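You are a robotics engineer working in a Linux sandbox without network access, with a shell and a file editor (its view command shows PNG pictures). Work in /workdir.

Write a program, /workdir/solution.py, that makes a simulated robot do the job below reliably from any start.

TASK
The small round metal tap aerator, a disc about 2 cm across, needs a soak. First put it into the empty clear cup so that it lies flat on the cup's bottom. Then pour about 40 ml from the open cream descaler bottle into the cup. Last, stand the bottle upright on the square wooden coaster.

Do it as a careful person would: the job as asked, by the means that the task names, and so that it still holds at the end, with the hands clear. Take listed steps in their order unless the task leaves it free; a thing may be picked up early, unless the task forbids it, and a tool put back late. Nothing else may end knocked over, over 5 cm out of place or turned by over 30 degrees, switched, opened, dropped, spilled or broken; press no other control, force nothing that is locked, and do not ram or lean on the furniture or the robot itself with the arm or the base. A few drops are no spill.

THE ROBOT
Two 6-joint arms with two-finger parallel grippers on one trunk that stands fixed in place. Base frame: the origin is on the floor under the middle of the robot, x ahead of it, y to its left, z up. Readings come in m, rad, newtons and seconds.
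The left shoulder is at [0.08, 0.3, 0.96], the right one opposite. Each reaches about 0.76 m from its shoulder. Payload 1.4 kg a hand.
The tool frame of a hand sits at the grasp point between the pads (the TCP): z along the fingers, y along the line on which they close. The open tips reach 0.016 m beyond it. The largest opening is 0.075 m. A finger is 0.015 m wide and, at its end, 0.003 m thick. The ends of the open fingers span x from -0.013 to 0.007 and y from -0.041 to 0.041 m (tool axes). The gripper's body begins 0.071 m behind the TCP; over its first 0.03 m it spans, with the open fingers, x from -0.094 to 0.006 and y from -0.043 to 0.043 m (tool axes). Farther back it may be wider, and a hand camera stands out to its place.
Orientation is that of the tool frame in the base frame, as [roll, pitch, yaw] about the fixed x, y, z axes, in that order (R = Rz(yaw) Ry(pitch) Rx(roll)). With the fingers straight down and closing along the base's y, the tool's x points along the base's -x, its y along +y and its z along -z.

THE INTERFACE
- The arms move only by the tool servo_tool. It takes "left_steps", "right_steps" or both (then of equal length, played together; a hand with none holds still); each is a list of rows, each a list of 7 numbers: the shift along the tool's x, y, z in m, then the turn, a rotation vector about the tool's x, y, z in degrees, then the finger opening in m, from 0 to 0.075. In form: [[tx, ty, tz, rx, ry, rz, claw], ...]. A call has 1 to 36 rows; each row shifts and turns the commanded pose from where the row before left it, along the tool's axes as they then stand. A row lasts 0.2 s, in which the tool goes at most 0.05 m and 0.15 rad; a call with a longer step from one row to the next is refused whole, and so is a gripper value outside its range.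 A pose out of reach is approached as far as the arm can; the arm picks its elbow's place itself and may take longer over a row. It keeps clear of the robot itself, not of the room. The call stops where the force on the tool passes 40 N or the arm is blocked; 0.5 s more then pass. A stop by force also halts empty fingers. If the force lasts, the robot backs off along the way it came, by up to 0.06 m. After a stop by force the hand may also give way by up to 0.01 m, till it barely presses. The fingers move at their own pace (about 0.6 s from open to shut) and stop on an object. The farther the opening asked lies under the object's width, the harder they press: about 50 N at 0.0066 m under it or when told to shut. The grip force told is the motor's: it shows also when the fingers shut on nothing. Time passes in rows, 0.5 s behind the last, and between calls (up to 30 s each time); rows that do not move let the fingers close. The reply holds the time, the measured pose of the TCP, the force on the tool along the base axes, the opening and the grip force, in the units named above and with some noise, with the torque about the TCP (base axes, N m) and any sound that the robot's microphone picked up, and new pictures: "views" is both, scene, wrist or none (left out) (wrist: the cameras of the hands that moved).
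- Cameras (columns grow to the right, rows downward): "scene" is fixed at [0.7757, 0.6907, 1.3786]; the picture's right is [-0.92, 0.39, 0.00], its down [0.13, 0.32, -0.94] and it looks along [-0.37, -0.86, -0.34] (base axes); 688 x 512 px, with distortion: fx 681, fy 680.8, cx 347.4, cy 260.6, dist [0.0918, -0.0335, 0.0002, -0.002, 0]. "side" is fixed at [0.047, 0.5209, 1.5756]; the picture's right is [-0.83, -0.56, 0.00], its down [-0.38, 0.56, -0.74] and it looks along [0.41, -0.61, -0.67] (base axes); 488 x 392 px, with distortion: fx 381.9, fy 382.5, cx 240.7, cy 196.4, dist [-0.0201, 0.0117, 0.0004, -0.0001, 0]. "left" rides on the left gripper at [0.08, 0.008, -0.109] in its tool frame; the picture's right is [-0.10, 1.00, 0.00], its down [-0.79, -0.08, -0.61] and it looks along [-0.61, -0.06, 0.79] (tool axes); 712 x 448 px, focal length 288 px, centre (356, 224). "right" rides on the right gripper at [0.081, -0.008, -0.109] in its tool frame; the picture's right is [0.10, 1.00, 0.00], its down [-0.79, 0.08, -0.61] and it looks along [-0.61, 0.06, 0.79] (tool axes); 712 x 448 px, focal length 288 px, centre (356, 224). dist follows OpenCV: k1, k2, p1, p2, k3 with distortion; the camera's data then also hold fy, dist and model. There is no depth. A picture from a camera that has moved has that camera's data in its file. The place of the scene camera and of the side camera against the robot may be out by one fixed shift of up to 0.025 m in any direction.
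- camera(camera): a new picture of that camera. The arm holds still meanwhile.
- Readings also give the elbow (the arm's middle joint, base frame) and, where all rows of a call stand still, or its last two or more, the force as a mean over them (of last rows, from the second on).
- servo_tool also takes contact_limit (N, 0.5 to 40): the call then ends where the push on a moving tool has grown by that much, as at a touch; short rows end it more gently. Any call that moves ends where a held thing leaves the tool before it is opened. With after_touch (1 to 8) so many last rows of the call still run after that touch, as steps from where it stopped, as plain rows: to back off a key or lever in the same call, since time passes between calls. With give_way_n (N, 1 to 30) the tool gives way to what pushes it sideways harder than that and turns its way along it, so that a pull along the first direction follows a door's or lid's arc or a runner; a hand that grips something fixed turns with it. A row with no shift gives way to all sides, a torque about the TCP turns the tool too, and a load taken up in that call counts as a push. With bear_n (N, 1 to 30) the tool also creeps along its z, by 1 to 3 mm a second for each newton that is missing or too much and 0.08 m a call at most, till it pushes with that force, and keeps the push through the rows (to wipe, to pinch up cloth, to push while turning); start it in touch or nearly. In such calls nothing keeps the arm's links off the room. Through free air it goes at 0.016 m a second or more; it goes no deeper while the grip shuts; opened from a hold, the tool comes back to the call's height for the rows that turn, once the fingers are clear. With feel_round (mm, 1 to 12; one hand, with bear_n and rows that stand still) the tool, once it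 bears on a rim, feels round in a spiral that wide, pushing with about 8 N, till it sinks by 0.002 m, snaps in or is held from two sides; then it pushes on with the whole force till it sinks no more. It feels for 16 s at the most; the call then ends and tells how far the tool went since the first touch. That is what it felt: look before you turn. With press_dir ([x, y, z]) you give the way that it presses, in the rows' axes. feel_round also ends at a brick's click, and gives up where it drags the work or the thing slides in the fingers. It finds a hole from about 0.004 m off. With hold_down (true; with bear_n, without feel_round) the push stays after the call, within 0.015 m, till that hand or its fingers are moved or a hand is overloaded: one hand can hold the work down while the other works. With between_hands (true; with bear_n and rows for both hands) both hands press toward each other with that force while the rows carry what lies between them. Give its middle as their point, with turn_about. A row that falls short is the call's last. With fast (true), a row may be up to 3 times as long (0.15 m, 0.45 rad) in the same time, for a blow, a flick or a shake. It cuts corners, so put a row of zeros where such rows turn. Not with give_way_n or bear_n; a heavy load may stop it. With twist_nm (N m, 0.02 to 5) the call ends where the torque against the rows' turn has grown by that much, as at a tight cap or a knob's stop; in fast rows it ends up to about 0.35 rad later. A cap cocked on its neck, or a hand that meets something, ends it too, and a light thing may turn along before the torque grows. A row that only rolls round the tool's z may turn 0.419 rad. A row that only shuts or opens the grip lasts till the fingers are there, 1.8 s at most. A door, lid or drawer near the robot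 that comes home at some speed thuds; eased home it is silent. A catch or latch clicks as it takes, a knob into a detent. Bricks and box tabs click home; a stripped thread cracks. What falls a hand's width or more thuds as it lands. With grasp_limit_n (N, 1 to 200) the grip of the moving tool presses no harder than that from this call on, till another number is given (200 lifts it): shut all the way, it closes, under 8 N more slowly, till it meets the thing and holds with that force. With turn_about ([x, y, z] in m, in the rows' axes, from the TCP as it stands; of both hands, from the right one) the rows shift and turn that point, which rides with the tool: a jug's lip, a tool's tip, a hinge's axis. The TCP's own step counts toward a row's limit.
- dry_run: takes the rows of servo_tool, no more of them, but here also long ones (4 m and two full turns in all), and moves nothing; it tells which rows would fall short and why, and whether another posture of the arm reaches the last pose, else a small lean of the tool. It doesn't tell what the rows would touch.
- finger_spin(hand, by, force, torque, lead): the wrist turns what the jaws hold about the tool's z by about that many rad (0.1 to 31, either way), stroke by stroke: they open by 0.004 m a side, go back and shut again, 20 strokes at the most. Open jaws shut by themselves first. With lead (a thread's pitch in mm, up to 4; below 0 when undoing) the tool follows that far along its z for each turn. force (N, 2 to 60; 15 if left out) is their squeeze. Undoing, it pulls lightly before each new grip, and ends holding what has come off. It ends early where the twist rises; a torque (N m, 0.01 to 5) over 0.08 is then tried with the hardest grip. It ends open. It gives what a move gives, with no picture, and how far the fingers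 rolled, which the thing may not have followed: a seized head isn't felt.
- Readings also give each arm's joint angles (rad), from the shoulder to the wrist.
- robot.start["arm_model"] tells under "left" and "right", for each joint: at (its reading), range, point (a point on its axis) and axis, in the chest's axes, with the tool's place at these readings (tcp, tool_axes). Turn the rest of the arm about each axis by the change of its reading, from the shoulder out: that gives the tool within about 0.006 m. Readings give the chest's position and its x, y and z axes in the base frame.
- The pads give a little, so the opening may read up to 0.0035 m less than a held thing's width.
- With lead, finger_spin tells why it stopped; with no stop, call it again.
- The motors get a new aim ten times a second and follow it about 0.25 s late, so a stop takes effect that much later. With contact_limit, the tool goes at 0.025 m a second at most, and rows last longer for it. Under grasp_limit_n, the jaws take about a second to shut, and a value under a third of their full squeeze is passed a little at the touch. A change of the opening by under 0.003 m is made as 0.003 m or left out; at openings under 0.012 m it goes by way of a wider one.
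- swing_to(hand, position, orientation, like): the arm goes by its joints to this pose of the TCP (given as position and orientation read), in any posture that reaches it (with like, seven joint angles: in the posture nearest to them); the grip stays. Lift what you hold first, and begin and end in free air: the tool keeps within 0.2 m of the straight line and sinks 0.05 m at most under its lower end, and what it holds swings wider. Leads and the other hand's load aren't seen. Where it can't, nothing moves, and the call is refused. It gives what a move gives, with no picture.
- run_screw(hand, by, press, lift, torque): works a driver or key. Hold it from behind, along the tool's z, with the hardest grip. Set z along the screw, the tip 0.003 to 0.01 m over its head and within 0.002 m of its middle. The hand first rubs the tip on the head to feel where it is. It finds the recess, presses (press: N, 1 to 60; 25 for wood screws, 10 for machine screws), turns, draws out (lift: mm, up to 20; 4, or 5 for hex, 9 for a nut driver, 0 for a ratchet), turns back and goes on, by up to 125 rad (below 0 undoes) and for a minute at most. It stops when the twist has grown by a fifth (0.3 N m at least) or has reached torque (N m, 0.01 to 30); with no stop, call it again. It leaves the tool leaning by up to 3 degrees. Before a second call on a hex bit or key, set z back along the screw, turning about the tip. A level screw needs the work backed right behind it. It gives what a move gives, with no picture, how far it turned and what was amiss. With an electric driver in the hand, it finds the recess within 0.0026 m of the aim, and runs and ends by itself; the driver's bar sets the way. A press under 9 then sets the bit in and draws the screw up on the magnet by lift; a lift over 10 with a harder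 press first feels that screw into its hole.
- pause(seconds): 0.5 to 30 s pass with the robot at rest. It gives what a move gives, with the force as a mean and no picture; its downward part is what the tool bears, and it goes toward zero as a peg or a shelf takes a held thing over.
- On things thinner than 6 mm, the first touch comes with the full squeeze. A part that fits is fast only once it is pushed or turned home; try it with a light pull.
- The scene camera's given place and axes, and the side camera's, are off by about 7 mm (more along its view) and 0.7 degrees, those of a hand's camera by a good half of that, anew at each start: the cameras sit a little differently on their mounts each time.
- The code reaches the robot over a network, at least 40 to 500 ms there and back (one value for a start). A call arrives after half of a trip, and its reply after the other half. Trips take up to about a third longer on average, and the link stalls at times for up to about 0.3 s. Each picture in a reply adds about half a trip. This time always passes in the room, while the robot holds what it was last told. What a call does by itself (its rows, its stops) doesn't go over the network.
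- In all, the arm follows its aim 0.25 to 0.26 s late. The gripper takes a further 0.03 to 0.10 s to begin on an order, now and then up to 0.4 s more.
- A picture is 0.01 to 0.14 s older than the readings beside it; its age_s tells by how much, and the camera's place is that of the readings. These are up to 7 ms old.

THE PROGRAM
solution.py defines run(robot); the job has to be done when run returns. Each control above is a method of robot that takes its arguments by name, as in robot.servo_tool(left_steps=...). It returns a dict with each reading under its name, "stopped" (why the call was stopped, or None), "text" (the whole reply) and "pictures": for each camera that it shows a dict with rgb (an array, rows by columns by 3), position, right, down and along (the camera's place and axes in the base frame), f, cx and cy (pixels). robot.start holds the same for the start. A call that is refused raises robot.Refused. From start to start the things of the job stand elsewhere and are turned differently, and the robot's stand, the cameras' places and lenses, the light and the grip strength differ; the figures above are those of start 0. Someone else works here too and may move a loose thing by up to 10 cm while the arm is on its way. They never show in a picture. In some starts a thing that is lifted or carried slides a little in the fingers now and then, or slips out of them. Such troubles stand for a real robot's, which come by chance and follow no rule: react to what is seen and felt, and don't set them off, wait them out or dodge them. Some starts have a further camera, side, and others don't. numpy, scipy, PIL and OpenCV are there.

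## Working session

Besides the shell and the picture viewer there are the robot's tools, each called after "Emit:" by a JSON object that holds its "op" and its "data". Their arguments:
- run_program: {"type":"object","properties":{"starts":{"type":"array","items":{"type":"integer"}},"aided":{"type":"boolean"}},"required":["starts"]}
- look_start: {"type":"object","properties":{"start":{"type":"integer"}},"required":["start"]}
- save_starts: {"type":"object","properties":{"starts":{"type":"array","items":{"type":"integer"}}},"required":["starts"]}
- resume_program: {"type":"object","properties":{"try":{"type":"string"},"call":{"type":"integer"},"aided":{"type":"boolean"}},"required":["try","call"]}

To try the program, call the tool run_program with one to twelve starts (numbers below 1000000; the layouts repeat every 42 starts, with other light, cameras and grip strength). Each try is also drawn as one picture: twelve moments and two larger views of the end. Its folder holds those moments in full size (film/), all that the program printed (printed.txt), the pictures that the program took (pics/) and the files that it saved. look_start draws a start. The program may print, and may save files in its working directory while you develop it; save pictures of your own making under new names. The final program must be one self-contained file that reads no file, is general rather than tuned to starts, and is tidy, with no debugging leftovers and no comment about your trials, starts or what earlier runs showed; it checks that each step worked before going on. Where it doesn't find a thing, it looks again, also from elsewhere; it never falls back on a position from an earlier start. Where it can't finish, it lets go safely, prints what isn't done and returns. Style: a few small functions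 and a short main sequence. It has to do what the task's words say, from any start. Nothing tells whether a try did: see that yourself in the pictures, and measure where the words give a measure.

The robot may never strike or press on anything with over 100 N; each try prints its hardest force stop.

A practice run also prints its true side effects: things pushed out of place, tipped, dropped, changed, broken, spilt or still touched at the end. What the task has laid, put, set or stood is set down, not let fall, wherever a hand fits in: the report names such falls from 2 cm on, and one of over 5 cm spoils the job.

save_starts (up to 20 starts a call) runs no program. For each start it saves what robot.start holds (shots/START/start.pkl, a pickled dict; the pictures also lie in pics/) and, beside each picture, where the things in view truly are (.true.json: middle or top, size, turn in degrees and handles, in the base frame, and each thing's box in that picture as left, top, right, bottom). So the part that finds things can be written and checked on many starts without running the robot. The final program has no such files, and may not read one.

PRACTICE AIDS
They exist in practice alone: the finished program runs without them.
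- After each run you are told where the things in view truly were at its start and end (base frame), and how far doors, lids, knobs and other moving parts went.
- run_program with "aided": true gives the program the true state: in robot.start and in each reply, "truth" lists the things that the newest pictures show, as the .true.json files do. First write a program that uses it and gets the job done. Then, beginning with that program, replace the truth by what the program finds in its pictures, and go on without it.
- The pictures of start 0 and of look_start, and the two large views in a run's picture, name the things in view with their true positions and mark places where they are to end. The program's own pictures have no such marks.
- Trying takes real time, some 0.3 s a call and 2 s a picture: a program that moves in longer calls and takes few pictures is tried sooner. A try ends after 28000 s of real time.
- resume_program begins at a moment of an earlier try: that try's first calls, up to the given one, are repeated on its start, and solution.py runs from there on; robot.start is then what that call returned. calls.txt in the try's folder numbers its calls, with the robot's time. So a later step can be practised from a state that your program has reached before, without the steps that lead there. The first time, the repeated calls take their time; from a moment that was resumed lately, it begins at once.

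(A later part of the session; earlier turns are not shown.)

View /workdir/view/a.jpg

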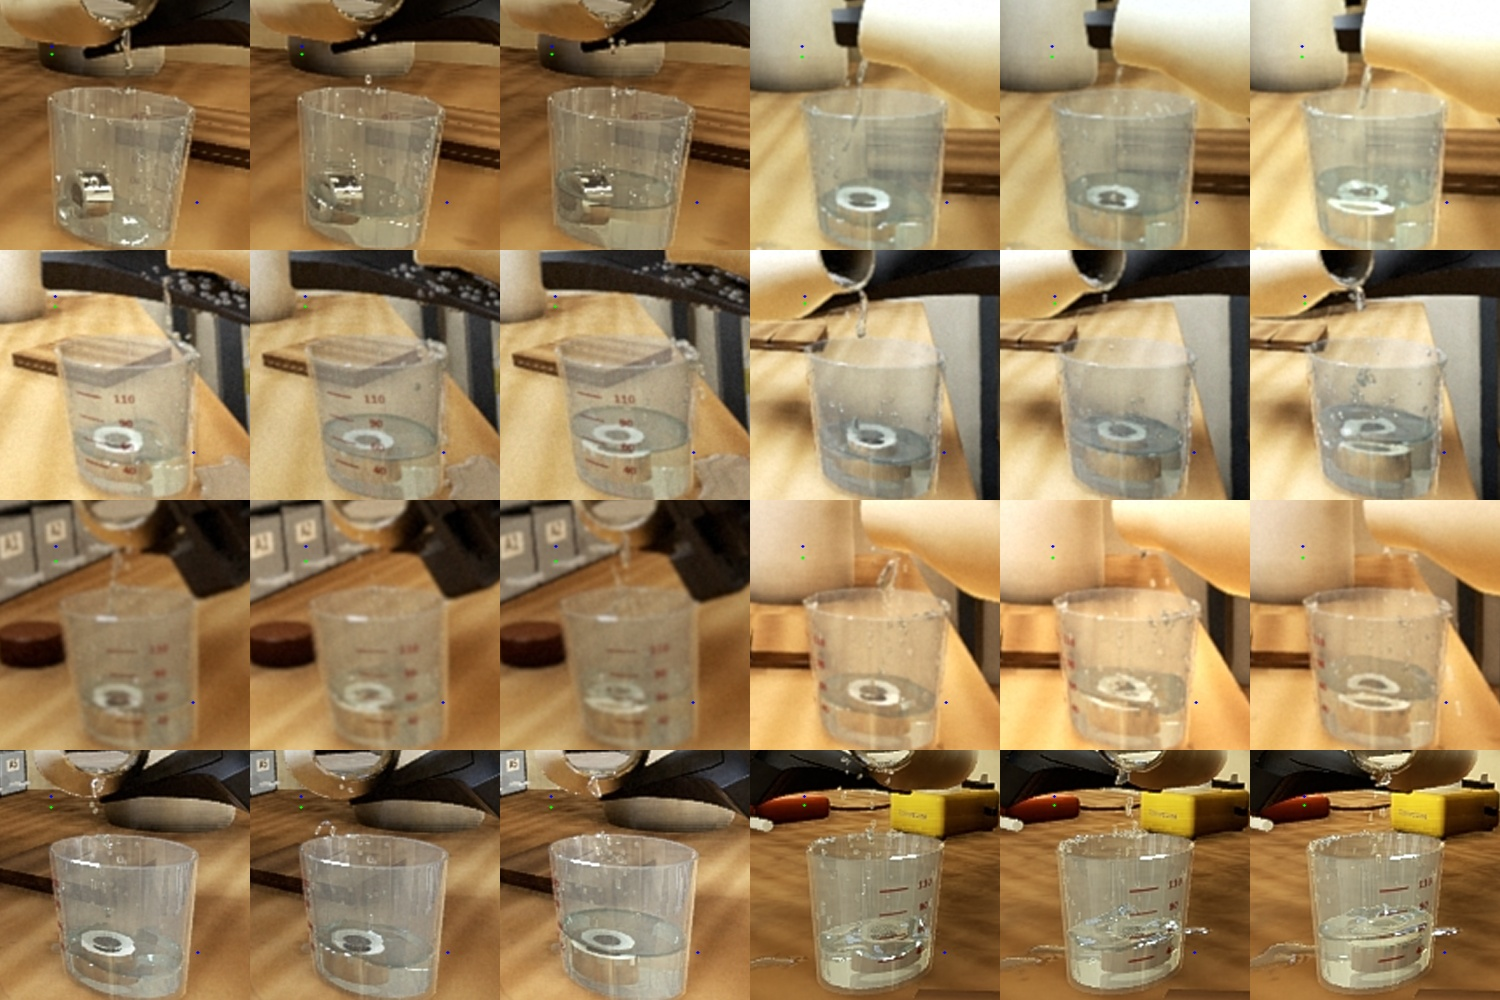

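```bash
cd /workdir; ls; wc -l src/*; cat build.sh; cat src/a_geo.py
```

```text
__pycache__
arm1.py
build.sh
core.py
ed.py
exp1.py
exp2.py
exp3.py
exp4.py
exp5.py
exp6.py
exp7.py
final.py
kin.py
lib.py
lib0.py
model.py
mont.py
pics
poke_exp.py
runs
setw.py
shots
so.sh
solution.py
src
src_bak_1243
start0
summ.py
surveys.pkl
t1.py
t10.py
t11.py
t12.py
t13.py
t14.py
t15.py
t16.py
t17.py
t18.py
t19.py
t2.py
t20.py
t21.py
t22.py
t23.py
t24.py
t25.py
t26.py
t27.py
t28.py
t29.py
t3.py
t30.py
t31.py
t32.py
t33.py
t34.py
t35.py
t36.py
t37.py
t38.py
t39.py
t4.py
t40.py
t41.py
t42.py
t43.py
t44.py
t45.py
t46.py
t47.py
t5.py
t6.py
t7.py
t8.py
t9.py
view
vis0.py
  132 src/a_geo.py
  231 src/b_plan.py
  211 src/c_vis.py
  111 src/d_arm.py
  103 src/e_find.py
  387 src/f_job.py
   78 src/z_dbg.py
 1253 total
#!/bin/bash
cd /workdir; cat src/[a-f]_*.py > final.py
if [ "$1" = final ]; then cp final.py solution.py; else cat final.py $(ls src/y_aid.py 2>/dev/null) src/z_dbg.py > solution.py; fi
python3 -m py_compile solution.py && wc -l final.py
"""Put the aerator into the cup, pour 40 ml of descaler over it and stand the bottle on the coaster."""
import re
from collections import namedtuple
from itertools import product

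import cv2
import numpy as np
from scipy import ndimage
from scipy.optimize import least_squares
from scipy.spatial.transform import Rotation

rad = np.radians
UP = np.array([0, 0, 1.0])
BENCH = 0.9
OPEN = 0.075
CUP_FLOOR = 0.004
DOSE = 40


class Setback(Exception):
    """A step did not work as planned."""


# ---------------------------------------------------------------- geometry

def turn(vector):
    vector = np.array(vector, float)
    return Rotation.from_rotvec(vector.reshape(-1, 3)).as_matrix().reshape(vector.shape[:-1] + (3, 3))


def about(axis, angle):
    return turn(np.asarray(angle)[..., None] * np.asarray(axis))


def rotation_vector(R):
    return Rotation.from_matrix(R).as_rotvec()


def pose(p, R):
    T = np.zeros(np.broadcast_shapes(np.shape(p)[:-1], R.shape[:-2]) + (4, 4))
    T[..., :3, :3], T[..., :3, 3], T[..., 3, 3] = R, p, 1
    return T


def moved(T, shift):
    return pose(T[..., :3, 3] + shift, T[..., :3, :3])


def carried(T, points):
    return points @ np.swapaxes(T[..., :3, :3], -1, -2) + T[..., None, :3, 3]


def heading(yaw):
    return np.stack([np.cos(yaw), np.sin(yaw), 0 * yaw], -1)


def aim(yaw, tilt):
    """Tool axes with the fingers tilted from straight down toward the given heading."""
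    return about(UP, yaw) @ about([0, 1, 0], np.pi - np.asarray(tilt))


def between(A, B, count):
    """Evenly spaced poses after A, up to B."""
    part = np.arange(1, count + 1)[:, None] / count
    swing = rotation_vector(A[:3, :3].T @ B[:3, :3])
    return pose(A[:3, 3] + part * (B - A)[:3, 3], A[:3, :3] @ turn(part * swing))


def shoulder(side):
    return np.array([0.06, 0.3 * side, 0.96])


def bearing(side, p):
    return np.arctan2(*(p - shoulder(side))[1::-1])


# ---------------------------------------------------------------- the arm's reach and bulk

UPPER_ARM, FOREARM = 0.264, 0.2522
JOINT_LOW = np.array([-2.5, -1.5, -1.0, -1.536, -1.536, -2.06])
JOINT_HIGH = np.array([2.5, 2.05, 3.05, 1.536, 1.536, 2.06])
# Balls (x, y, z, radius) in tool axes; a finger's y counts from its pad.
FINGER = np.array([[-3, 1, 8, 8], [-8, 2, -12, 11], [-6, 8, -38, 13], [-32, 6, -38, 14],
                   [-70, 8, -58, 17], [-15, 12, -60, 17]]) / 1000
HAND = np.array([[80, 0, -109, 18], [45, 0, -120, 12], [-15, 25, -85, 24], [-15, -25, -85, 24],
                 [-73, 25, -85, 24], [-73, -25, -85, 24], [-44, 0, -130, 40], [-44, 0, -180, 45],
                 [-85, 0, -170, 40]]) / 1000


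def posture(T, side):
    """Joint angles for tool poses, the span from shoulder to wrist, and points along the arm."""
    R = T[..., :3, :3]
    centre = T[..., :3, 3] - R @ [0.044, 0, 0.1663] - shoulder(side)
    yaw = np.arctan2(centre[..., 1], centre[..., 0])
    M = about(UP, -yaw) @ R
    pitch = np.arctan2(M[..., 0, 2], M[..., 2, 2]) % (2 * np.pi)
    out = np.hypot(centre[..., 0], centre[..., 1]) - 0.02 - 0.074 * np.sin(pitch)
    up = centre[..., 2] - 0.074 * np.cos(pitch)
    span = np.hypot(out, up)
    bend = np.arccos(np.clip((span ** 2 - UPPER_ARM ** 2 - FOREARM ** 2) / (2 * UPPER_ARM * FOREARM), -1, 1))
    lean = np.arctan2(out, up) - np.arctan2(FOREARM * np.sin(bend), UPPER_ARM + FOREARM * np.cos(bend))
    joints = np.stack([yaw, lean, bend + 0.24, pitch - lean - bend - 0.24, np.arcsin(M[..., 1, 2].clip(-1, 1)),
                       np.arctan2(M[..., 1, 0], M[..., 1, 1])], -1)
    part = np.linspace(0, 1, 5)
    radial = 0.02 + np.multiply.outer(UPPER_ARM * np.sin(lean), 1 - part) + np.multiply.outer(out, part)
    height = np.multiply.outer(UPPER_ARM * np.cos(lean), 1 - part) + np.multiply.outer(up, part)
    return joints, span, shoulder(side) + radial[..., None] * heading(yaw)[..., None, :] + height[..., None] * UP


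def bulk(T, side, opening, load=()):
    """Centres and radii of balls that stand for the hand (its camera first), its load and the forearm."""
    finger = FINGER + [0, opening / 2, 0, 0]
    balls = np.vstack([HAND, finger, finger * [1, -1, 1, 1], np.reshape(load, (-1, 4))])
    return np.concatenate([carried(T, balls[:, :3]), posture(T, side)[2]], -2), np.r_[balls[:, 3], [0.042] * 5]


def gap(centres, radii, posts):
    """The least room between balls and upright posts (x, y, radius, bottom, top); height counts double."""
    x, y, z = np.moveaxis(centres[..., None, :], -1, 0)
    aside = np.hypot(x - posts[:, 0], y - posts[:, 1]) - posts[:, 2] - radii[:, None]
    above = 2 * (np.maximum(z - posts[:, 4], posts[:, 3] - z) - radii[:, None])
    return np.maximum(aside, above).min((-1, -2))


def risk(T, side, posts, opening=OPEN, load=()):
    """How near tool poses come to a collision or to the arm's limits: 0 is at ease, from 1 on it can't be done."""
    joints, span, _ = posture(T, side)
    centres, radii = bulk(T, side, opening, load)
    return np.max([1 - gap(centres, radii, posts) / 0.035,
                   1 - (centres[..., 0, 2] - BENCH - 0.014) / 0.02,
                   1 - np.minimum(joints - JOINT_LOW, JOINT_HIGH - joints).min(-1) / 0.15,
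                   (span - 0.48) / 0.036, 0 * span], 0)
```

```bash
cd /workdir; cat src/b_plan.py
```

```text
# ---------------------------------------------------------------- planning

# The room that each thing takes, as posts (radius, bottom, top) over its foot.
# 'home' is where the cup has to return to, and 'edge' is a point of the bench's front edge.
ROOM = {'aerator': [(0.011, 0, 0.012)], 'cup': [(0.03, 0, 0.06)], 'bottle': [(0.03, 0, 0.105), (0.019, 0, 0.13)],
        'coaster': [(0.055, 0, 0.012)], 'cap': [(0.021, 0, 0.02)], 'home': [(0.04, 0, 0)], 'edge': [],
        'pad': [(0.033, 0, 0.012), (0.019, 0, 0.055)], 'pad end': [(0.033, 0, 0.012), (0.019, 0, 0.055)],
        'sprayer': [(0.062, 0, 0.17), (0.035, 0, 0.26), (0.11, 0.19, 0.21)]}
# Ways to hold a thing: tilts of the fingers, the TCP's height over the foot and its distance short of the axis.
Hold = namedtuple('Hold', 'tilts height short opening squeeze widths')
PINCH = Hold(np.arange(20, 56, 2.5), 0.019, 0.007, 0.045, 20, (0.009, 0.025))
IN_CUP = Hold(np.arange(20, 33, 2.5), 0.052, 0, 0.03, 0, None)
NECK = Hold(np.arange(60, 97, 4), 0.122, 0.006, 0.065, 40, (0.032, 0.042))
BODY = Hold(np.arange(62, 79, 4), np.array([0.06, 0.061, 0.067, 0.075, 0.084]), 0.002, OPEN, 40, (0.053, 0.064))
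RIM = Hold(np.arange(42, 67, 4), np.array([0.046] * 5 + [0.05, 0.056]), 0.002, OPEN, 10, (0.05, 0.062))
RELAY = {'aerator': PINCH, 'bottle': NECK, 'cup': RIM}
YAWS = rad(np.arange(-60, 61, 7.5))
Plan = namedtuple('Plan', 'risk side take put')
Pour = namedtuple('Pour', 'risk yaw swing poses')


def distance(a, b):
    return np.linalg.norm((a - b)[..., :2], axis=-1)


def cup_is_away(places):
    return distance(places['cup'], places.get('home', places['cup'])) > 0.032


def obstacles(places, *without):
    trunk, without = [0, 0, 0.1, 0, 1.0], without + ('home',) * ('cup' in without)
    return np.array([trunk] + [[*p[:2], r, p[2] + low, p[2] + high] for name, p in places.items()
                               if name not in without for r, low, high in ROOM[name]])


def as_posts(centres, radii):
    z = centres[..., 2]
    return np.stack([centres[..., 0], centres[..., 1], radii + 0 * z, z - radii, z + radii], -1).reshape(-1, 5)


def backed_off(T, far=0.07):
    return moved(T, -far * T[..., :3, 2])


def load_balls(name, grip):
    heights = {'aerator': [0.006], 'cup': [0.03], 'bottle': [0.025, 0.06, 0.1]}[name]
    return [[*(grip @ [0, 0, z, 1])[:3], ROOM[name][0][0]] for z in heights]


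def blindness(T, target, posts, parts=(0.15, 0.9)):
    """How near the posts come to (these parts of) the lines of sight from hands at T to the target; 1 is a touch."""
    eye, part = carried(T, HAND[:1, :3]), np.linspace(*parts, 8)
    return 1 - gap(eye + part[:, None] * (target - eye), 0.012 * part, posts) / 0.02


def holds(side, foot, hold, posts, toward=None):
    """Tool poses, by tilt and yaw, to hold a thing that stands at foot, and the risks of going there."""
    yaws = bearing(side, foot if toward is None else toward) + YAWS
    T = pose(foot + np.reshape(hold.height, (-1, 1, 1)) * UP - hold.short * heading(yaws),
             aim(yaws, rad(hold.tilts)[:, None]))
    way = np.stack([backed_off(T, far) for far in (0, 0.035, 0.07)])
    risks = np.maximum(risk(way, side, posts, hold.opening), 0.8 * blindness(way, foot + 0.008 * UP, posts))
    return T, risks.max(0) + 0.1 * YAWS ** 2


def by_tilt(T, risks):
    """The best of these poses for each tilt, and their risks."""
    return T[np.arange(len(T)), risks.argmin(1)], risks.min(1)


def pour_poses(cup, grip, yaw, swing, tips):
    """Tool poses that tip the bottle, held at grip in tool axes, toward yaw + swing with its lip over the cup."""
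    way = heading(yaw + swing)
    tipped = about(np.cross(UP, way), rad(tips))
    height = np.interp(tips, [0, 30, 55, 65, 75, 85], [0.17, 0.14, 0.106, 0.098, 0.092, 0.09])
    lip = cup + height[..., None] * UP - np.interp(tips, [0, 30, 55], [0.075, 0.045, 0.012])[..., None] * way
    foot = lip - (tipped @ (0.017 * way + 0.13 * UP)[..., None])[..., 0]
    return pose(foot, tipped @ about(UP, yaw)) @ np.linalg.inv(grip)


def grip_on(thing, T):
    """The pose of a round thing in the axes of the tool at T, spun so that its x points away from the hand."""
    grip = np.linalg.inv(T) @ thing
    return grip @ pose(0 * UP, about(UP, np.arctan2(grip[2, 1], grip[2, 0])))


def pours(places, side, grip):
    """Ways to tip the held bottle, best first; the more it tips forward, the farther the stream is from the fingers."""
    cup = places['cup']
    yaw, swing = np.array(list(product(bearing(side, cup) + YAWS, rad([-70, -60, -50, 50, 60, 70])))).T
    T = pour_poses(cup, grip, yaw, swing, np.array([0, 30, 55, 75, 95.0])[:, None])
    risks = risk(T, side, obstacles(places, 'cup', 'bottle', 'aerator'), 0.06, load_balls('bottle', grip)).max(0)
    risks += 0.4 * (abs(swing) - rad(50)) + 0.02 * abs(yaw - bearing(side, cup))
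    return [Pour(risks[i], yaw[i], swing[i], T[2:, i]) for i in risks.argsort()]


def plan_carry(places, name, hold, goal, *without):
    """The best hand and pose to take a thing and stand it at goal; the cup is not to be turned on the way."""
    plans, toward = [], (places[name] + goal) / 2 if name == 'cup' else None
    for side in (1, -1):
        T, taking = holds(side, places[name], hold, obstacles(places, name), toward)
        putting = holds(side, goal, hold, obstacles(places, name, *without), toward)[1]
        take, risks = by_tilt(T, (taking ** 4 + (putting if name == 'cup' else putting.min(1)[:, None]) ** 4) ** 0.25)
        best = (risks + 0.002 * hold.tilts).argmin()
        plans.append(Plan(risks[best], side, take[best], None))
    return min(plans, key=lambda plan: plan.risk)


def plan_setting(places, side, name, grip, goal, *without):
    """The best pose to stand a held thing at goal."""
    spins = YAWS / 10 if name == 'cup' else bearing(side, goal) + YAWS
    T = pose(goal, about(UP, spins)) @ np.linalg.inv(grip)
    way = np.stack([T, moved(T, 0.03 * UP), backed_off(T)])
    risks = risk(way, side, obstacles(places, name, *without)).max(0) + 0.1 * YAWS ** 2
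    return Plan(risks.min(), side, None, T[risks.argmin()])


def plan_insertion(places):
    """The best hand and poses to take the aerator, if it is on the bench, and to reach steeply into the cup."""
    plans = []
    for side in (1, -1):
        put, putting = by_tilt(*holds(side, places['cup'], IN_CUP, obstacles(places, 'aerator', 'cup')))
        take, taking = [None], np.zeros((1, 1))
        if 'aerator' in places:
            take, taking = by_tilt(*holds(side, places['aerator'], PINCH, obstacles(places, 'aerator')))
            slant = abs(IN_CUP.tilts - PINCH.tilts[:, None] - 2.5)  # the hand sags a little more in the air
            taking = taking[:, None] ** 3 + (slant / 14) ** 3
        risks = (taking + putting ** 3) ** (1 / 3)
        i, j = np.unravel_index((risks + 0.015 * IN_CUP.tilts).argmin(), risks.shape)
        plans.append(Plan(risks[i, j], side, take[i], put[j]))
    return min(plans, key=lambda plan: plan.risk)


def plan_pouring(places):
    """The best hand and pose to take the bottle for the pour, and if it can, to stand it on the coaster."""
    plans, places = [], {**places, 'cup': places['home' if cup_is_away(places) else 'cup']}
    for side in (1, -1):
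        take, taking = by_tilt(*holds(side, places['bottle'], BODY, obstacles(places, 'bottle')))
        putting = holds(side, places['coaster'] + 0.012 * UP, BODY, obstacles(places, 'bottle', 'coaster'))[1].min(1)
        for i in np.flatnonzero(taking < 1.2):
            pouring = pours(places, side, grip_on(pose(places['bottle'], np.eye(3)), take[i]))[0].risk
            total = (taking[i] ** 3 + pouring ** 3 + min(putting[i], 0.7) ** 3 + 0.05 * abs(i - 1.5) ** 2) ** (1 / 3)
            plans.append(Plan(total, side, take[i], None))
    return min(plans, key=lambda plan: plan.risk, default=Plan(3, 0, None, None))


def plan_standing(places):
    return plan_carry(places, 'bottle', BODY, places['coaster'] + 0.012 * UP, 'coaster')


def return_spot(places):
    """The cup's own place, or one a little nearer if that is far for both arms."""
    home = places.get('home', places['cup'])
    nearest = min((shoulder(1), shoulder(-1)), key=lambda p: distance(p, home))
    spots = home - np.outer([0, 0.01, 0.02], (home - nearest) * [1, 1, 0] / distance(home, nearest))
    room = gap(spots[:, None], np.array([0.03]), obstacles(places, 'cup'))
    return spots[(room.clip(max=0.02) - distance(spots, nearest).clip(0.64) / 2).argmax()]


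def plan_return(places):
    return plan_carry(places, 'cup', RIM, return_spot(places))


def free_spots(places, name):
    """Places on the bare bench among and before the known things, well clear of each and of the edge."""
    hull = cv2.convexHull(np.float32([[x, p[1]] for p in places.values() for x in (p[0], 0)]))
    rows = np.arange(max(places['edge'][0] + 0.055, 0.36), 0.8, 0.03)
    spots = np.array([[x, y, BENCH] for x, y in product(rows, np.arange(-0.36, 0.36, 0.03))
                      if cv2.pointPolygonTest(hull, (x, y), True) > 0])
    return spots[gap(spots[:, None], np.array([ROOM[name][0][0]]), obstacles(places, name)) > 0.03]


def plan_relay(places, names, stages):
    """The move of one of the named things to a free spot that most eases the stages, or None if none is worth it."""
    def trouble(layout):
        return sum(np.log1p(stage(layout).risk ** 3) for stage in stages)

    best, least = None, trouble(places) - 0.1
    for name in set(names) & set(places):
        for spot in free_spots(places, name):
            plan, layout = plan_carry(places, name, RELAY[name], spot), {**places, name: spot}
            cost = plan.risk ** 3 / 4 + distance(spot, places[name]) / 3
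            if name == 'cup':
                layout.setdefault('home', places['cup'])
            if plan.risk < 1.1 and cost < least:
                cost += trouble(layout)
                if cost < least:
                    best, least = (name, spot, plan), cost
    return best


def plan_watch(places, side, name, other, load=()):
    """A pose, clear of the other arm, from which this hand's camera sees a thing past its shut fingers and load."""
    tilt, lift, askance = (42, 0.07, 0.55) if load else (48, 0.03, 0.45)
    way, aside, far = np.array(list(product(bearing(side, places[name]) + np.arange(-1.2, 1.3, 0.15),
                                            [-askance, askance], [0.2, 0.24, 0.28, 0.33, 0.4]))).T
    eye = places[name] - far[:, None] * heading(way) + (lift + 0.33 * far[:, None]) * UP
    R = aim(way + aside, rad(tilt))
    T = pose(eye - R @ HAND[0, :3], R)
    things, middle = obstacles(places, name), places[name] + 0.4 * ROOM[name][0][2] * UP
    risks = np.max([risk(T, side, obstacles(places), 0, load), 1.5 - gap(*bulk(T, side, 0), other) / 0.06,
                    blindness(T, middle, np.vstack([other, things]), (0.2, 0.85)),
                    0.55 * blindness(T, middle, things, (1.1, 1.4)).clip(max=1)], 0)
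    risks = risks ** 2 + 2.5 * abs(far - 0.2 - 0.04 * bool(load))
    return Plan(risks.min(), side, None, T[risks.argmin()])


def plan_watched_pour(places, side, grip):
    """The pour and the other hand's place to watch it from that go best together."""
    load = load_balls('bottle', grip)
    pairs = [(pour, plan_watch(places, -side, 'cup', as_posts(*bulk(pour.poses, side, 0.06, load))))
             for pour in pours(places, side, grip)[:50]]
    return min(pairs, key=lambda pair: pair[0].risk ** 2 + pair[0].risk / 3 + pair[1].risk)


def plan_way(start, goal, side, posts, opening, load):
    """Poses to pass from start to goal: each end is raised and drawn back as far as is best."""
    def detours(T):
        back = -heading(bearing(side, T[:3, 3]))
        return [moved(T, up * UP + far * back) for up, far in product([0, 0.04, 0.09, 0.15], [0, 0.06, 0.14])]

    def cost(A, B):
        risks = risk(between(A, B, 12), side, posts, opening, load)
        return (risks ** 4).mean() + risks.max() ** 4 + np.linalg.norm((B - A)[:3, 3])

    outs = [(cost(start, A), A) for A in detours(start)]
    ins = [(cost(goal, B), B) for B in detours(goal)]
    _, A, B = min(((a + b + cost(A, B), A, B) for (a, A), (b, B) in product(outs, ins)), key=lambda way: way[0])
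    return [A, B, goal]
```

```bash
cd /workdir; cat src/c_vis.py
```

```text
# ---------------------------------------------------------------- seeing

# Round things by their profile (radius, height).
PROFILES = {'aerator': [(0.0107, 0), (0.0107, 0.012)], 'cup': [(0.0233, 0.002), (0.0285, 0.06)],
            'bottle': [(0.026, 0), (0.03, 0.006), (0.03, 0.09), (0.018, 0.115), (0.018, 0.13)],
            'below bottle': [(0.03, -0.02), (0.03, 0)], 'mouth': [(0.018, 0), (0.018, 0.012)],
            'cap': [(0.02, 0), (0.02, 0.02)], 'sprayer': [(0.056, 0), (0.062, 0.01), (0.062, 0.13), (0.03, 0.17)]}
# The outline of a finger as its hand's camera sees it, in tool axes, with y counted from the pad.
FINGER_EDGE = np.array([[-43.5, 0, -40], [-3.5, 0, 15], [6.5, 1, 15.5], [6.5, 6.8, -11], [6.5, 21.5, -50]]) / 1000


class View:
    """A picture together with its camera."""

    def __init__(self, picture):
        self.axes = np.array([picture[key] for key in ('right', 'down', 'along')])
        self.eye = np.array(picture['position'])
        self.focal = np.array([picture['f'], picture.get('fy', picture['f'])])
        self.centre = np.array([picture['cx'], picture['cy']]) - 0.5
        self.lens = picture.get('dist', np.zeros(4))[:4]
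        self.light = np.log(picture['rgb'].astype(np.float32) + 20)
        self.free = np.ones(self.light.shape[:2], np.float32)
        self.cache = {}

    def project(self, points):
        local = (points - self.eye) @ self.axes.T
        x, y = np.moveaxis(local[..., :2] / local[..., 2:].clip(1e-3), -1, 0)
        if np.any(self.lens):
            k1, k2, p1, p2 = self.lens
            r = np.minimum(x * x + y * y, 1)
            k = 1 + k1 * r + k2 * r * r
            x, y = x * k + 2 * p1 * x * y + p2 * (r + 2 * x * x), y * k + p1 * (r + 2 * y * y) + 2 * p2 * x * y
        return (np.stack([x, y], -1) * self.focal + self.centre).clip(-9000, 9000).astype(np.float32)

    def hide(self, pixels):
        """Leave out the part of the picture that these pixels span."""
        hull = cv2.convexHull(pixels.astype(np.int32))
        cv2.fillPoly(self.free, [hull], 0)
        cv2.polylines(self.free, [hull], True, 0, 5)

    def slopes(self, blur):
        """The gradients of brightness and of greyness, which tells most things from the orange wood."""
        if blur not in self.cache:
            tones = np.dstack([self.light.mean(2), 2 * (self.light[..., 2] - self.light[..., 0])])
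            self.cache[blur] = np.dstack([ndimage.gaussian_filter(tones, (blur, blur, 0), order) * blur * 40
                                          for order in ((0, 1, 0), (1, 0, 0))])
        return self.cache[blur]

    def edges(self, pixels, blur):
        """For each piece of some polylines: the gradients across and along it, and whether it is in sight."""
        step, middle = np.diff(pixels, axis=1), (pixels[:, 1:] + pixels[:, :-1]) / 2
        length = np.linalg.norm(step, axis=-1, keepdims=True)
        x, y = np.split(step / (length + 1e-6), 2, -1)
        dx, dy = np.split(sample(self.slopes(blur), middle), 2, -1)
        return dx * y - dy * x, dx * x + dy * y, sample(self.free, middle) * np.minimum(length[..., 0], 1)


def sample(image, pixels):
    return np.concatenate([cv2.remap(image, part, None, cv2.INTER_LINEAR)
                           for part in np.array_split(pixels, len(pixels) // 30000 + 1)])


def subdivide(line, pieces):
    line = np.asarray(line)
    along = np.r_[0, np.linalg.norm(np.diff(line, axis=0), axis=1).cumsum()]
    return np.stack([np.interp(np.linspace(0, along[-1], pieces + 1), along, values) for values in line.T], -1)


def outline(name, eye):
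    """A thing's outline in its own axes, seen from eye: side, foot, side, and the edge of its top."""
    if name == 'coaster':
        rim = subdivide([[1, 1, 1], [-1, 1, 1], [-1, -1, 1], [1, -1, 1], [1, 1, 1]], 40)
        facing = (eye[:, None] * rim * (abs(rim) > 0.999))[..., :2].max(-1) > 0.045
        return np.concatenate([rim - UP * facing[..., None], rim + 0 * eye[:, None]], 1) * [0.045, 0.045, 0.012]
    profile = np.array(PROFILES[name])
    r, z = subdivide(profile, int(np.clip(profile[-1, 1] * 200, 4, 20))).T
    far = np.hypot(eye[:, :1], eye[:, 1:2])
    edge = np.arccos(np.clip((r + np.gradient(r, z) * (eye[:, 2:] - z)) / far, -1, 1))
    arc = np.linspace(-1, 1, 13)[1:]
    back = np.where((eye[:, 2:] > z[-1]) | (name == 'cup'), np.pi + (np.pi - edge[:, -1:]) * arc, -edge[:, -1:] * arc)
    angle = np.hstack([-edge[:, ::-1], edge[:, :1] * arc, edge[:, 1:], back, edge[:, -1:] * arc])
    r, z = (np.r_[v[::-1], [v[0]] * 12, v[1:], [v[-1]] * 24] for v in (r, z))
    return r[:, None] * heading(angle + np.arctan2(eye[:, 1:2], eye[:, :1])) + z[:, None] * UP


def drawn(view, name, T, pieces=None):
    """The pixels of a thing's outline for each of these poses."""
    line = outline(name, ((view.eye - T[:, None, :3, 3]) @ T[:, :3, :3])[:, 0])
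    if pieces:
        line = line[:, np.linspace(0, line.shape[1] - 1, pieces + 1).round().astype(int)]
    return view.project(carried(T, line))


def strength(across, along, seen):
    """How well edges in the picture follow some polylines."""
    each = np.log1p((across ** 2).sum(-1)) - np.log1p((along ** 2).sum(-1))
    return (each * seen).sum(1) / (seen.sum(1) + 0.15 * seen.shape[1])


def climb(score, start, steps, rounds=7):
    """Search on ever finer grids about start, along the given steps, for the best score."""
    grid = np.array(list(product(*[[0, -1, 1] if len(steps) > 3 else [0, -1, 1, -2, 2]] * len(steps)))) @ steps
    for scale in 0.7 ** np.arange(rounds):
        tries = start + scale * grid
        scores = score(tries)
        start = tries[scores.argmax()]
    return start, scores.max()


def camera_offset(shots):
    """How far a hand's camera sits from where it is said to, in its own axes, by the look of the open fingers."""
    def score(offsets, blur):
        total = 0
        for (view, T), flip in product(shots, (1, -1)):
            edge = carried(T, (subdivide(FINGER_EDGE, 60) + [0, OPEN / 2, 0]) * [1, flip, 1])
            across, along, _ = view.edges(view.project(edge - (offsets @ view.axes)[:, None]), blur)
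            total += strength(across, along, np.ones(across.shape[:2]))
        return total / len(shots) / 2

    grid = np.array(list(product(*[np.arange(-0.011, 0.012, 0.001)] * 2, np.arange(-0.012, 0.013, 0.002))))
    return climb(lambda offsets: score(offsets, 1), grid[score(grid, 2).argmax()], 0.0005 * np.eye(3))


def likeness(view, name, T, blur):
    """How well the picture shows a thing at each of these poses."""
    across, along, seen = view.edges(drawn(view, name, T), blur)
    if name != 'bottle':
        return strength(across, along, seen)
    # The label's dark band has edges like the foot, but the foot is greyer than what is below and the sides end there.
    across[:, 20:32] *= across[:, 20:32, 1:] > 0
    below = drawn(view, 'below bottle', T)
    return strength(across, along, seen) - sum(strength(*view.edges(side, blur)).clip(0) / 4
                                               for side in (below[:, :5], below[:, 16:21]))


def fit(view, name, guess, reach):
    """The pose at which a close view shows the thing, within about reach along guess's axes, and how clearly."""
    radius, height = np.max(PROFILES.get(name, [(0.055, 0.012)]), 0)
    middle = guess[:3, 3] + height / 2 * guess[:3, 2]

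    def poses(changes):
        R = guess[:3, :3] @ turn(changes[..., 3:] * [1, 1, 0]) @ about(UP, changes[..., 5])
        return pose(middle + changes[..., :3] - height / 2 * R[..., 2], R)

    def doubt(changes):
        return ((changes[:, :3] @ guess[:3, :3] / reach) ** 2).sum(1) / 2 + 4 * (changes[:, 3:5] ** 2).sum(1)

    def score(changes, blur=1):
        return likeness(view, name, poses(changes), blur) - doubt(changes)

    ray = middle - view.eye
    depth, across = np.linalg.norm(ray), np.cross(ray, guess[:3, 2])
    shifts = np.array([3, 3, 1.5 * depth / radius]) * depth / view.focal[0]
    steps = np.diag([0, 0, 0, 0.12, 0.12, 0.16])
    steps[:3, :3] = [shift * v / np.linalg.norm(v) for shift, v in zip(shifts, (across, np.cross(across, ray), ray))]
    spans, spin = [np.arange(-n, n + 1) for n in np.max(reach) // shifts + 1], [5] * (name == 'coaster')
    tries = np.array(list(product(*spans, [0], [0], range(10 if spin else 1)))) @ steps
    tries = tries[doubt(tries) < 0.8]
    starts = tries[score(tries, 2).argsort()[-6:]]
    best = max((climb(score, start, steps[[0, 1, 2] + spin] / 3, 4) for start in starts), key=lambda found: found[1])
    change, clearness = climb(score, best[0], steps[[0, 1, 2, 3, 4] + spin] / 3, 9)
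    return poses(change), clearness + doubt(change[None])[0]


def aerator_in(view, cup):
    """The aerator's pose in the cup, lying or on its edge, whichever the view shows more clearly, and how clearly."""
    middle, toward = (cup @ [0, 0, CUP_FLOOR + 0.0107, 1])[:3], np.arctan2(*(view.eye - cup[:3, 3])[1::-1])
    fits = [fit(view, 'aerator', cup @ pose(CUP_FLOOR * UP, np.eye(3)), (0.02, 0.02, 0.005))]
    for yaw in toward + rad(np.arange(-75, 76, 30)):
        guess = pose(middle - 0.006 * heading(yaw), cup[:3, :3] @ aim(yaw, np.pi / 2))
        fits.append(fit(view, 'aerator', guess, (0.005, 0.018, 0.018)))
    return max(fits, key=lambda found: found[1] - (distance((found[0] @ [0, 0, 0.006, 1])[:3], middle) > 0.019))


class Gauge:
    """Follows the rising level in the cup from a camera at rest: the surface is an ellipse greener than the cup was."""

    def __init__(self, view, cup, level):
        self.heights = np.arange(level, 0.045, 0.0005)
        eye = (view.eye - cup[:3, 3]) @ cup[:3, :3]
        arc = np.arctan2(eye[1], eye[0]) + np.linspace(-1.25, 1.25, 40)
        z = self.heights[:, None, None]
        rings, outward = inner_radius(z) * heading(np.r_[arc, arc + np.pi]) + z * UP, np.repeat([-UP, UP], 40, 0)
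        self.inside, self.outside = (carried(cup, rings + offset * outward) for offset in (-0.0005, 0.0025))
        self.earlier = [self.contrast(view)]
        self.belief = 100 * (level - self.heights)

    def contrast(self, view):
        green = cv2.GaussianBlur(view.light[..., 1] - view.light[..., 0], (0, 0), 0.8)
        return sample(green, view.project(self.inside)) - sample(green, view.project(self.outside))

    def level(self, view):
        """The likeliest level, given this picture and that the level only rises, a little at a time."""
        contrast = self.contrast(view)
        evidence = np.tanh((contrast - self.earlier[0]) / 0.02).mean(1)
        evidence[:8] = np.r_[0.22, evidence[1:8].clip(max=0.26)]  # a wet floor looks much like a low level
        rise = self.heights[:, None] - self.heights
        self.belief = evidence + (0.6 * self.belief - (rise / np.where(rise > 0, 0.016, 0.003)) ** 2).max(1)
        if self.belief.argmax() == 0:
            self.earlier = self.earlier[-2:] + [contrast]
        return self.heights[self.belief.argmax()]


def inner_radius(height):
    return 0.0235 + height / 12


def millilitres(level):
    return max(level - CUP_FLOOR, 0) * np.pi * inner_radius((level + CUP_FLOOR) / 2) ** 2 * 1e6
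```

```bash
cd /workdir; cat src/d_arm.py src/e_find.py
```

```text
# ---------------------------------------------------------------- one arm

DROOP = 0.006  # the hands hang about this much lower than they are read


class Arm:
    """Moves a hand by poses, and looks through its camera."""

    def __init__(self, robot, side):
        self.robot, self.side, self.name = robot, side, 'left' if side > 0 else 'right'
        self.read(robot.start)
        self.command, self.bias, self.opening = self.pose, np.zeros(3), OPEN
        self.camera_offset = np.zeros(3)
        self.holding = self.grip = None

    def read(self, reply):
        self.pose = pose(reply[self.name + '_position'],
                         Rotation.from_euler('xyz', reply[self.name + '_orientation']).as_matrix())
        self.width, self.clock = reply[self.name + '_gripper_width'], reply['t']

    def load(self):
        return load_balls(self.holding, self.grip) if self.holding else []

    def within_reach(self, T, span=0.5152):
        return moved(T, -1.1 * max(posture(T, self.side)[1] - span, 0) * heading(bearing(self.side, T[:3, 3])))

    def stations(self, goal, step, swing):
        """Poses on the straight way to goal, the closer together the straighter the elbow is."""
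        way = between(self.command, goal, 400)
        change = np.linalg.inv(self.command) @ way[0]
        least = max(np.linalg.norm(change[:3, 3]) / step, np.linalg.norm(rotation_vector(change[:3, :3])) / swing)
        rows = (10 * abs(np.gradient(np.log(posture(way, self.side)[0][:, 2])))).clip(least + 1e-6).cumsum()
        return way[np.searchsorted(rows, np.linspace(0, rows[-1], int(rows[-1]) + 2)[1:])]

    def follow(self, poses, step=0.03, swing=0.12, still=0, tries=5, **options):
        """Send the hand through these poses in straight lines; near full stretch it lags, and is given time."""
        rows, ends = [], []
        for goal in poses:
            for T in self.stations(self.within_reach(moved(goal, self.bias)), step, swing):
                change, self.command = np.linalg.inv(self.command) @ T, T
                rows.append([*change[:3, 3].tolist(), *np.degrees(rotation_vector(change[:3, :3])).tolist(), self.opening])
                still = max(still, 4 * int(posture(T, self.side)[1] > 0.485))
            ends.append(len(rows))
        rows += [[0] * 6 + [self.opening]] * still
        for first in range(0, len(rows), 36):
            reply = self.robot.servo_tool(**{self.name + '_steps': rows[first:first + 36]}, **options)
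            self.read(reply)
            short = re.search(r'out of reach.*?row (\d+)', reply['text'])
            missed = np.linalg.norm((self.command - self.pose)[:3, 3])
            if reply['stopped'] or short:
                self.command = self.pose
            if self.holding and (self.width < 0.007 or 'left the tool' in str(reply['stopped'])):
                self.holding = None
                raise Setback(f'something slipped out of the {self.name} hand')
            if reply['stopped'] or short and missed > 0.045 and not tries:
                raise Setback(f"the {self.name} hand was held up: {reply['stopped'] or 'out of reach'}")
            if short:  # a row that falls short ends the call
                rest = [goal for goal, end in zip(poses, ends) if end > first + int(short[1]) and missed > 0.045]
                return self.follow(rest, step, swing, tries=tries - 1)

    def settle(self, T, tolerance=0.0025, step=0.02):
        """Go to a pose, and make up for the soft joints until it is read there."""
        self.follow([T], step)
        for _ in range(4):
            error = (T - self.pose)[:3, 3]
            if np.linalg.norm(error * [1, 1, 0.7]) < tolerance:
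                break
            self.bias = (self.bias + 0.8 * error).clip(-0.035, 0.035)
            self.follow([T])

    def travel(self, goal, posts):
        """Go to a pose by a way that keeps clear of the posts."""
        if self.holding != 'bottle':
            self.bias = DROOP * UP
        pace = (0.015, 0.06) if self.holding else ()
        self.follow(plan_way(self.pose, goal, self.side, posts, self.width, self.load()), *pace)

    def swing_to(self, T):
        self.read(self.robot.swing_to(hand=self.name, position=T[:3, 3].tolist(),
                                      orientation=Rotation.from_matrix(T[:3, :3]).as_euler('xyz').tolist()))
        self.command, self.bias = T, np.zeros(3)

    def set_fingers(self, opening, **options):
        self.opening = opening
        self.follow([], still=5, **options)

    def touch_down(self, T):
        """Sink from above the pose T until the hand or its load rests on something."""
        goal, stalled = moved(T, 0.012 * UP), 0
        self.follow([goal], 0.01)
        while stalled < 3 + max((self.pose - T)[2, 3] - 0.008, 0) / 0.005:
            height, goal = self.pose[2, 3], moved(goal, -0.003 * UP)
            if height < T[2, 3] - 0.025:
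                raise Setback('there is nothing to stand on')
            self.bias[:2] += 0.5 * (T - self.pose)[:2, 3] * (stalled == 0)
            self.follow([goal], still=1)
            stalled = stalled + 1 if height - self.pose[2, 3] < 0.0008 else 0
        self.bias[2] -= (self.pose - goal)[2, 3]

    def look(self, past_load=False):
        """A picture from the hand's camera, with the fingers left out, and the bottle too if asked."""
        view = View(self.robot.camera(camera=self.name)['pictures'][self.name])
        view.eye = view.eye + self.camera_offset @ view.axes
        finger = np.vstack([FINGER_EDGE, [[0.0065, 0.025, -0.07], [-0.09, 0, -0.06]]]) + [0, self.width / 2, 0]
        for corners in (finger, finger * [1, -1, 1], list(product([0.008, -0.09], [-0.05, 0.05], [-0.062, -0.1]))):
            view.hide(view.project(carried(self.pose, np.array(corners))))
        if past_load and self.holding:
            view.hide(drawn(view, self.holding, (self.pose @ self.grip)[None])[0])
        return view


# ---------------------------------------------------------------- finding things on the bench

CELL = 0.005
GRID = np.stack(np.meshgrid(np.arange(0.33, 0.9, CELL), np.arange(-0.66, 0.44, CELL), [BENCH], indexing='ij'), -1)[:, :, 0]
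SPINS = {'coaster': rad(np.arange(0, 90, 11.25)), 'pad': rad(np.arange(0, 180, 15))}
SQUARE = subdivide([[1, 1, 1], [-1, 1, 1], [-1, -1, 1], [1, -1, 1], [1, 1, 1]], 24) * [0.045, 0.045, 0.012]
TONES = np.float32([[1, 1, 1], [-8, 0, 8], [-8, -5, 8], [8, -13, 5]])  # bright, grey, grey for its brightness, red
# How much each cue speaks for a thing.
LOOKS = {'aerator': [-14, 8, 3, 3, 1, 2, 2, -2, 7, 2, 3, -9, -6, 5],
         'cup': [-9, 11, 7, -3, 0, 4, 1, -11, -1, 7, -6, -2, 0, 1],
         'bottle': [-23, 14, 9, 0, 2, 1, -3, 3, -1, 2, 1, 2, 1, 10],
         'coaster': [-23, 6, 1, 2, -4, 4, 4, -3, 4, -4, -5, 2, 5, 5, 9, 10],
         'sprayer': [-23, 17, 2, 10, 3, 7, 2, -7, -1, -1, 6, 7, 3, -6],
         'cap': [-14, 5, 8, 2, -3, 5, 6, 3, -4, 2, 1, -1, -4, 2]}
SURE = 7.5  # the votes that a thing needs
CLEAR = {'aerator': 1.3, 'cup': 0.7, 'bottle': 0.9, 'coaster': 0.5}


def tones(view):
    """The picture in tones, and how much each pixel looks like the bench's wood."""
    image, bench = cv2.GaussianBlur(view.light, (0, 0), 0.8) @ TONES.T, view.project(GRID[16:90:2, 54:194:2])
    wood = np.median(sample(image, bench)[sample(view.free, bench) > 0.9], 0)
    return image, np.exp(-(((image - wood) / np.float32([2, 2, 1.5, 0.5])) ** 2).sum(-1) / 2)


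def dark_line(view, T, start, end, flanks):
    """For each pose, how clearly a dark line runs from start to end between lighter flanks, on any side of a square."""
    lines = np.linspace(start, end, 6) + np.array([*flanks, *np.outer([-0.2, 0, 0.2], np.subtract(*flanks))])[:, None]
    points = carried(pose(0 * UP, about(UP, rad([0, 90, 180, 270]))), lines.reshape(-1, 3)).reshape(-1, 3)
    light = sample(view.light[..., 1], view.project(carried(T, points))).reshape(-1, 4, 5, 6)
    return np.tanh((light[:, :, :2].min(2) - light[:, :, 2:].min(2)) / 0.2).mean(2).max(1)


def cues(view, name, spin):
    """Cells where a thing might stand, with cues: edges, contrast, and how plain and wooden it is in and about it."""
    T = pose(GRID.reshape(-1, 3), about(UP, spin))
    pixels = view.project(carried(T, SQUARE)) if name == 'coaster' else drawn(view, name, T, 24)
    across, along, seen = view.edges(pixels, 1.3 if view.focal[0] < 450 else 2.2)
    edge = np.tanh((np.log1p((across ** 2).sum(-1)) - np.log1p((along ** 2).sum(-1))) / 1.5) * seen
    cells = np.flatnonzero(edge.mean(1) >= min(edge.mean(1).max(), 0.2))
    edge, pixels, T, (image, wood) = edge[cells], pixels[cells], T[cells], tones(view)
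    rings = [pixels + part * (pixels - pixels.mean(1, keepdims=True)) for part in (-0.4, 0.4)]
    inner, outer = (sample(image, ring) for ring in rings)
    contrast = np.tanh(inner - outer) * (sample(view.free, rings[0]) * sample(view.free, rings[1]))[..., None]
    columns = [np.ones(len(T)), edge.mean(1), edge.reshape(-1, 4, 6).mean(2).min(1), contrast.mean(1),
               abs(contrast[..., :3]).mean(1), *(np.tanh(ring.std(1).mean(1)) for ring in (inner, outer)),
               *(sample(wood, ring).mean(1) for ring in rings)]
    if name == 'coaster':  # it has a dark split and dark sides
        columns += [dark_line(view, T, [0.012, 0, 0.012], [0.04, 0, 0.012], [[0, 0.007, 0], [0, -0.007, 0]]),
                    dark_line(view, T, [0.045, -0.04, 0.006], [0.045, 0.04, 0.006], [[-0.01, 0, 0.006], [0.01, 0, -0.006]])]
    return cells, np.column_stack(columns)


def evidence(view, name, spin):
    """For each cell of the bench, how much this view speaks for the thing standing there."""
    if name == 'pad':  # a red oblong
        red = ((view.light @ np.float32([1, -2, 1]) - 0.15) / 0.25).clip(0, 1) * view.free
        size = (abs((GRID[:29, :29] - GRID[14, 14]) @ about(UP, spin))[..., :2] - [0.04, 0.025]).max(-1)
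        kernel = sum(sign * part / part.sum() for sign, part in ((1, size < 0), (-1, abs(size - 0.015) < 0.01)))
        return 8 * cv2.filter2D(sample(red, view.project(GRID + 0.015 * UP)), -1, kernel).clip(0)
    cells, found = cues(view, name, spin)
    scores = np.zeros(GRID.shape[:2], np.float32)
    scores.flat[cells] = (found @ LOOKS[name] + 4).clip(0, 8)
    return scores


def votes(view, name):
    """A view's evidence for each spin and cell, spread because the view may be a few centimetres out."""
    slack = -(np.arange(-14, 15) * CELL / 0.018) ** 2 / 2
    scores = np.array([evidence(view, name, spin) for spin in SPINS.get(name, [0])])
    return ndimage.grey_dilation(ndimage.grey_dilation(scores, structure=slack[None, :, None]), structure=slack[None, None])


def front_edge(views, limit):
    """How far ahead, short of limit, the bench's light top begins."""
    x, slant = np.array(list(product(np.arange(0.26, limit, 0.002), np.arange(-0.08, 0.09, 0.01)))).T
    y, found = np.linspace(-0.3, 0.3, 61), []
    lines = np.stack(np.broadcast_arrays(x[:, None] + slant[:, None] * y, y, BENCH), -1)
    for view in views:
        near, far = (view.project(lines + [shift, 0, 0]) for shift in (-0.006, 0.006))
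        step = sample(view.light[..., 1], far) - sample(view.light[..., 1], near)
        found.append(x[(np.tanh(step / 0.4) * sample(view.free, near) * sample(view.free, far)).mean(1).argmax()])
    return np.median(found)


def find_things(views, names, sure=SURE):
    """The feet of those of the named things that the views agree on; the clearest take their places first."""
    for view, name in product(views, names):
        if name not in view.cache:
            view.cache[name] = votes(view, name)
    totals, places = {name: sum(view.cache[name] for view in views) for name in names}, {}
    while totals and max(total.max() for total in totals.values()) > sure:
        name = max(totals, key=lambda name: totals[name].max())
        spin, row, column = np.unravel_index(totals[name].argmax(), totals.pop(name).shape)
        places[name] = foot = GRID[row, column]
        if name == 'pad':
            places['pad'], places['pad end'] = (foot + end * heading(SPINS[name][spin]) for end in (-0.018, 0.018))
        for other, total in totals.items():
            if {name, other} not in ({'aerator', 'cup'}, {'bottle', 'coaster'}):
                total[:, distance(GRID, foot) < ROOM[name][0][0] + ROOM[other][0][0] - 0.02] = 0
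    return places
```

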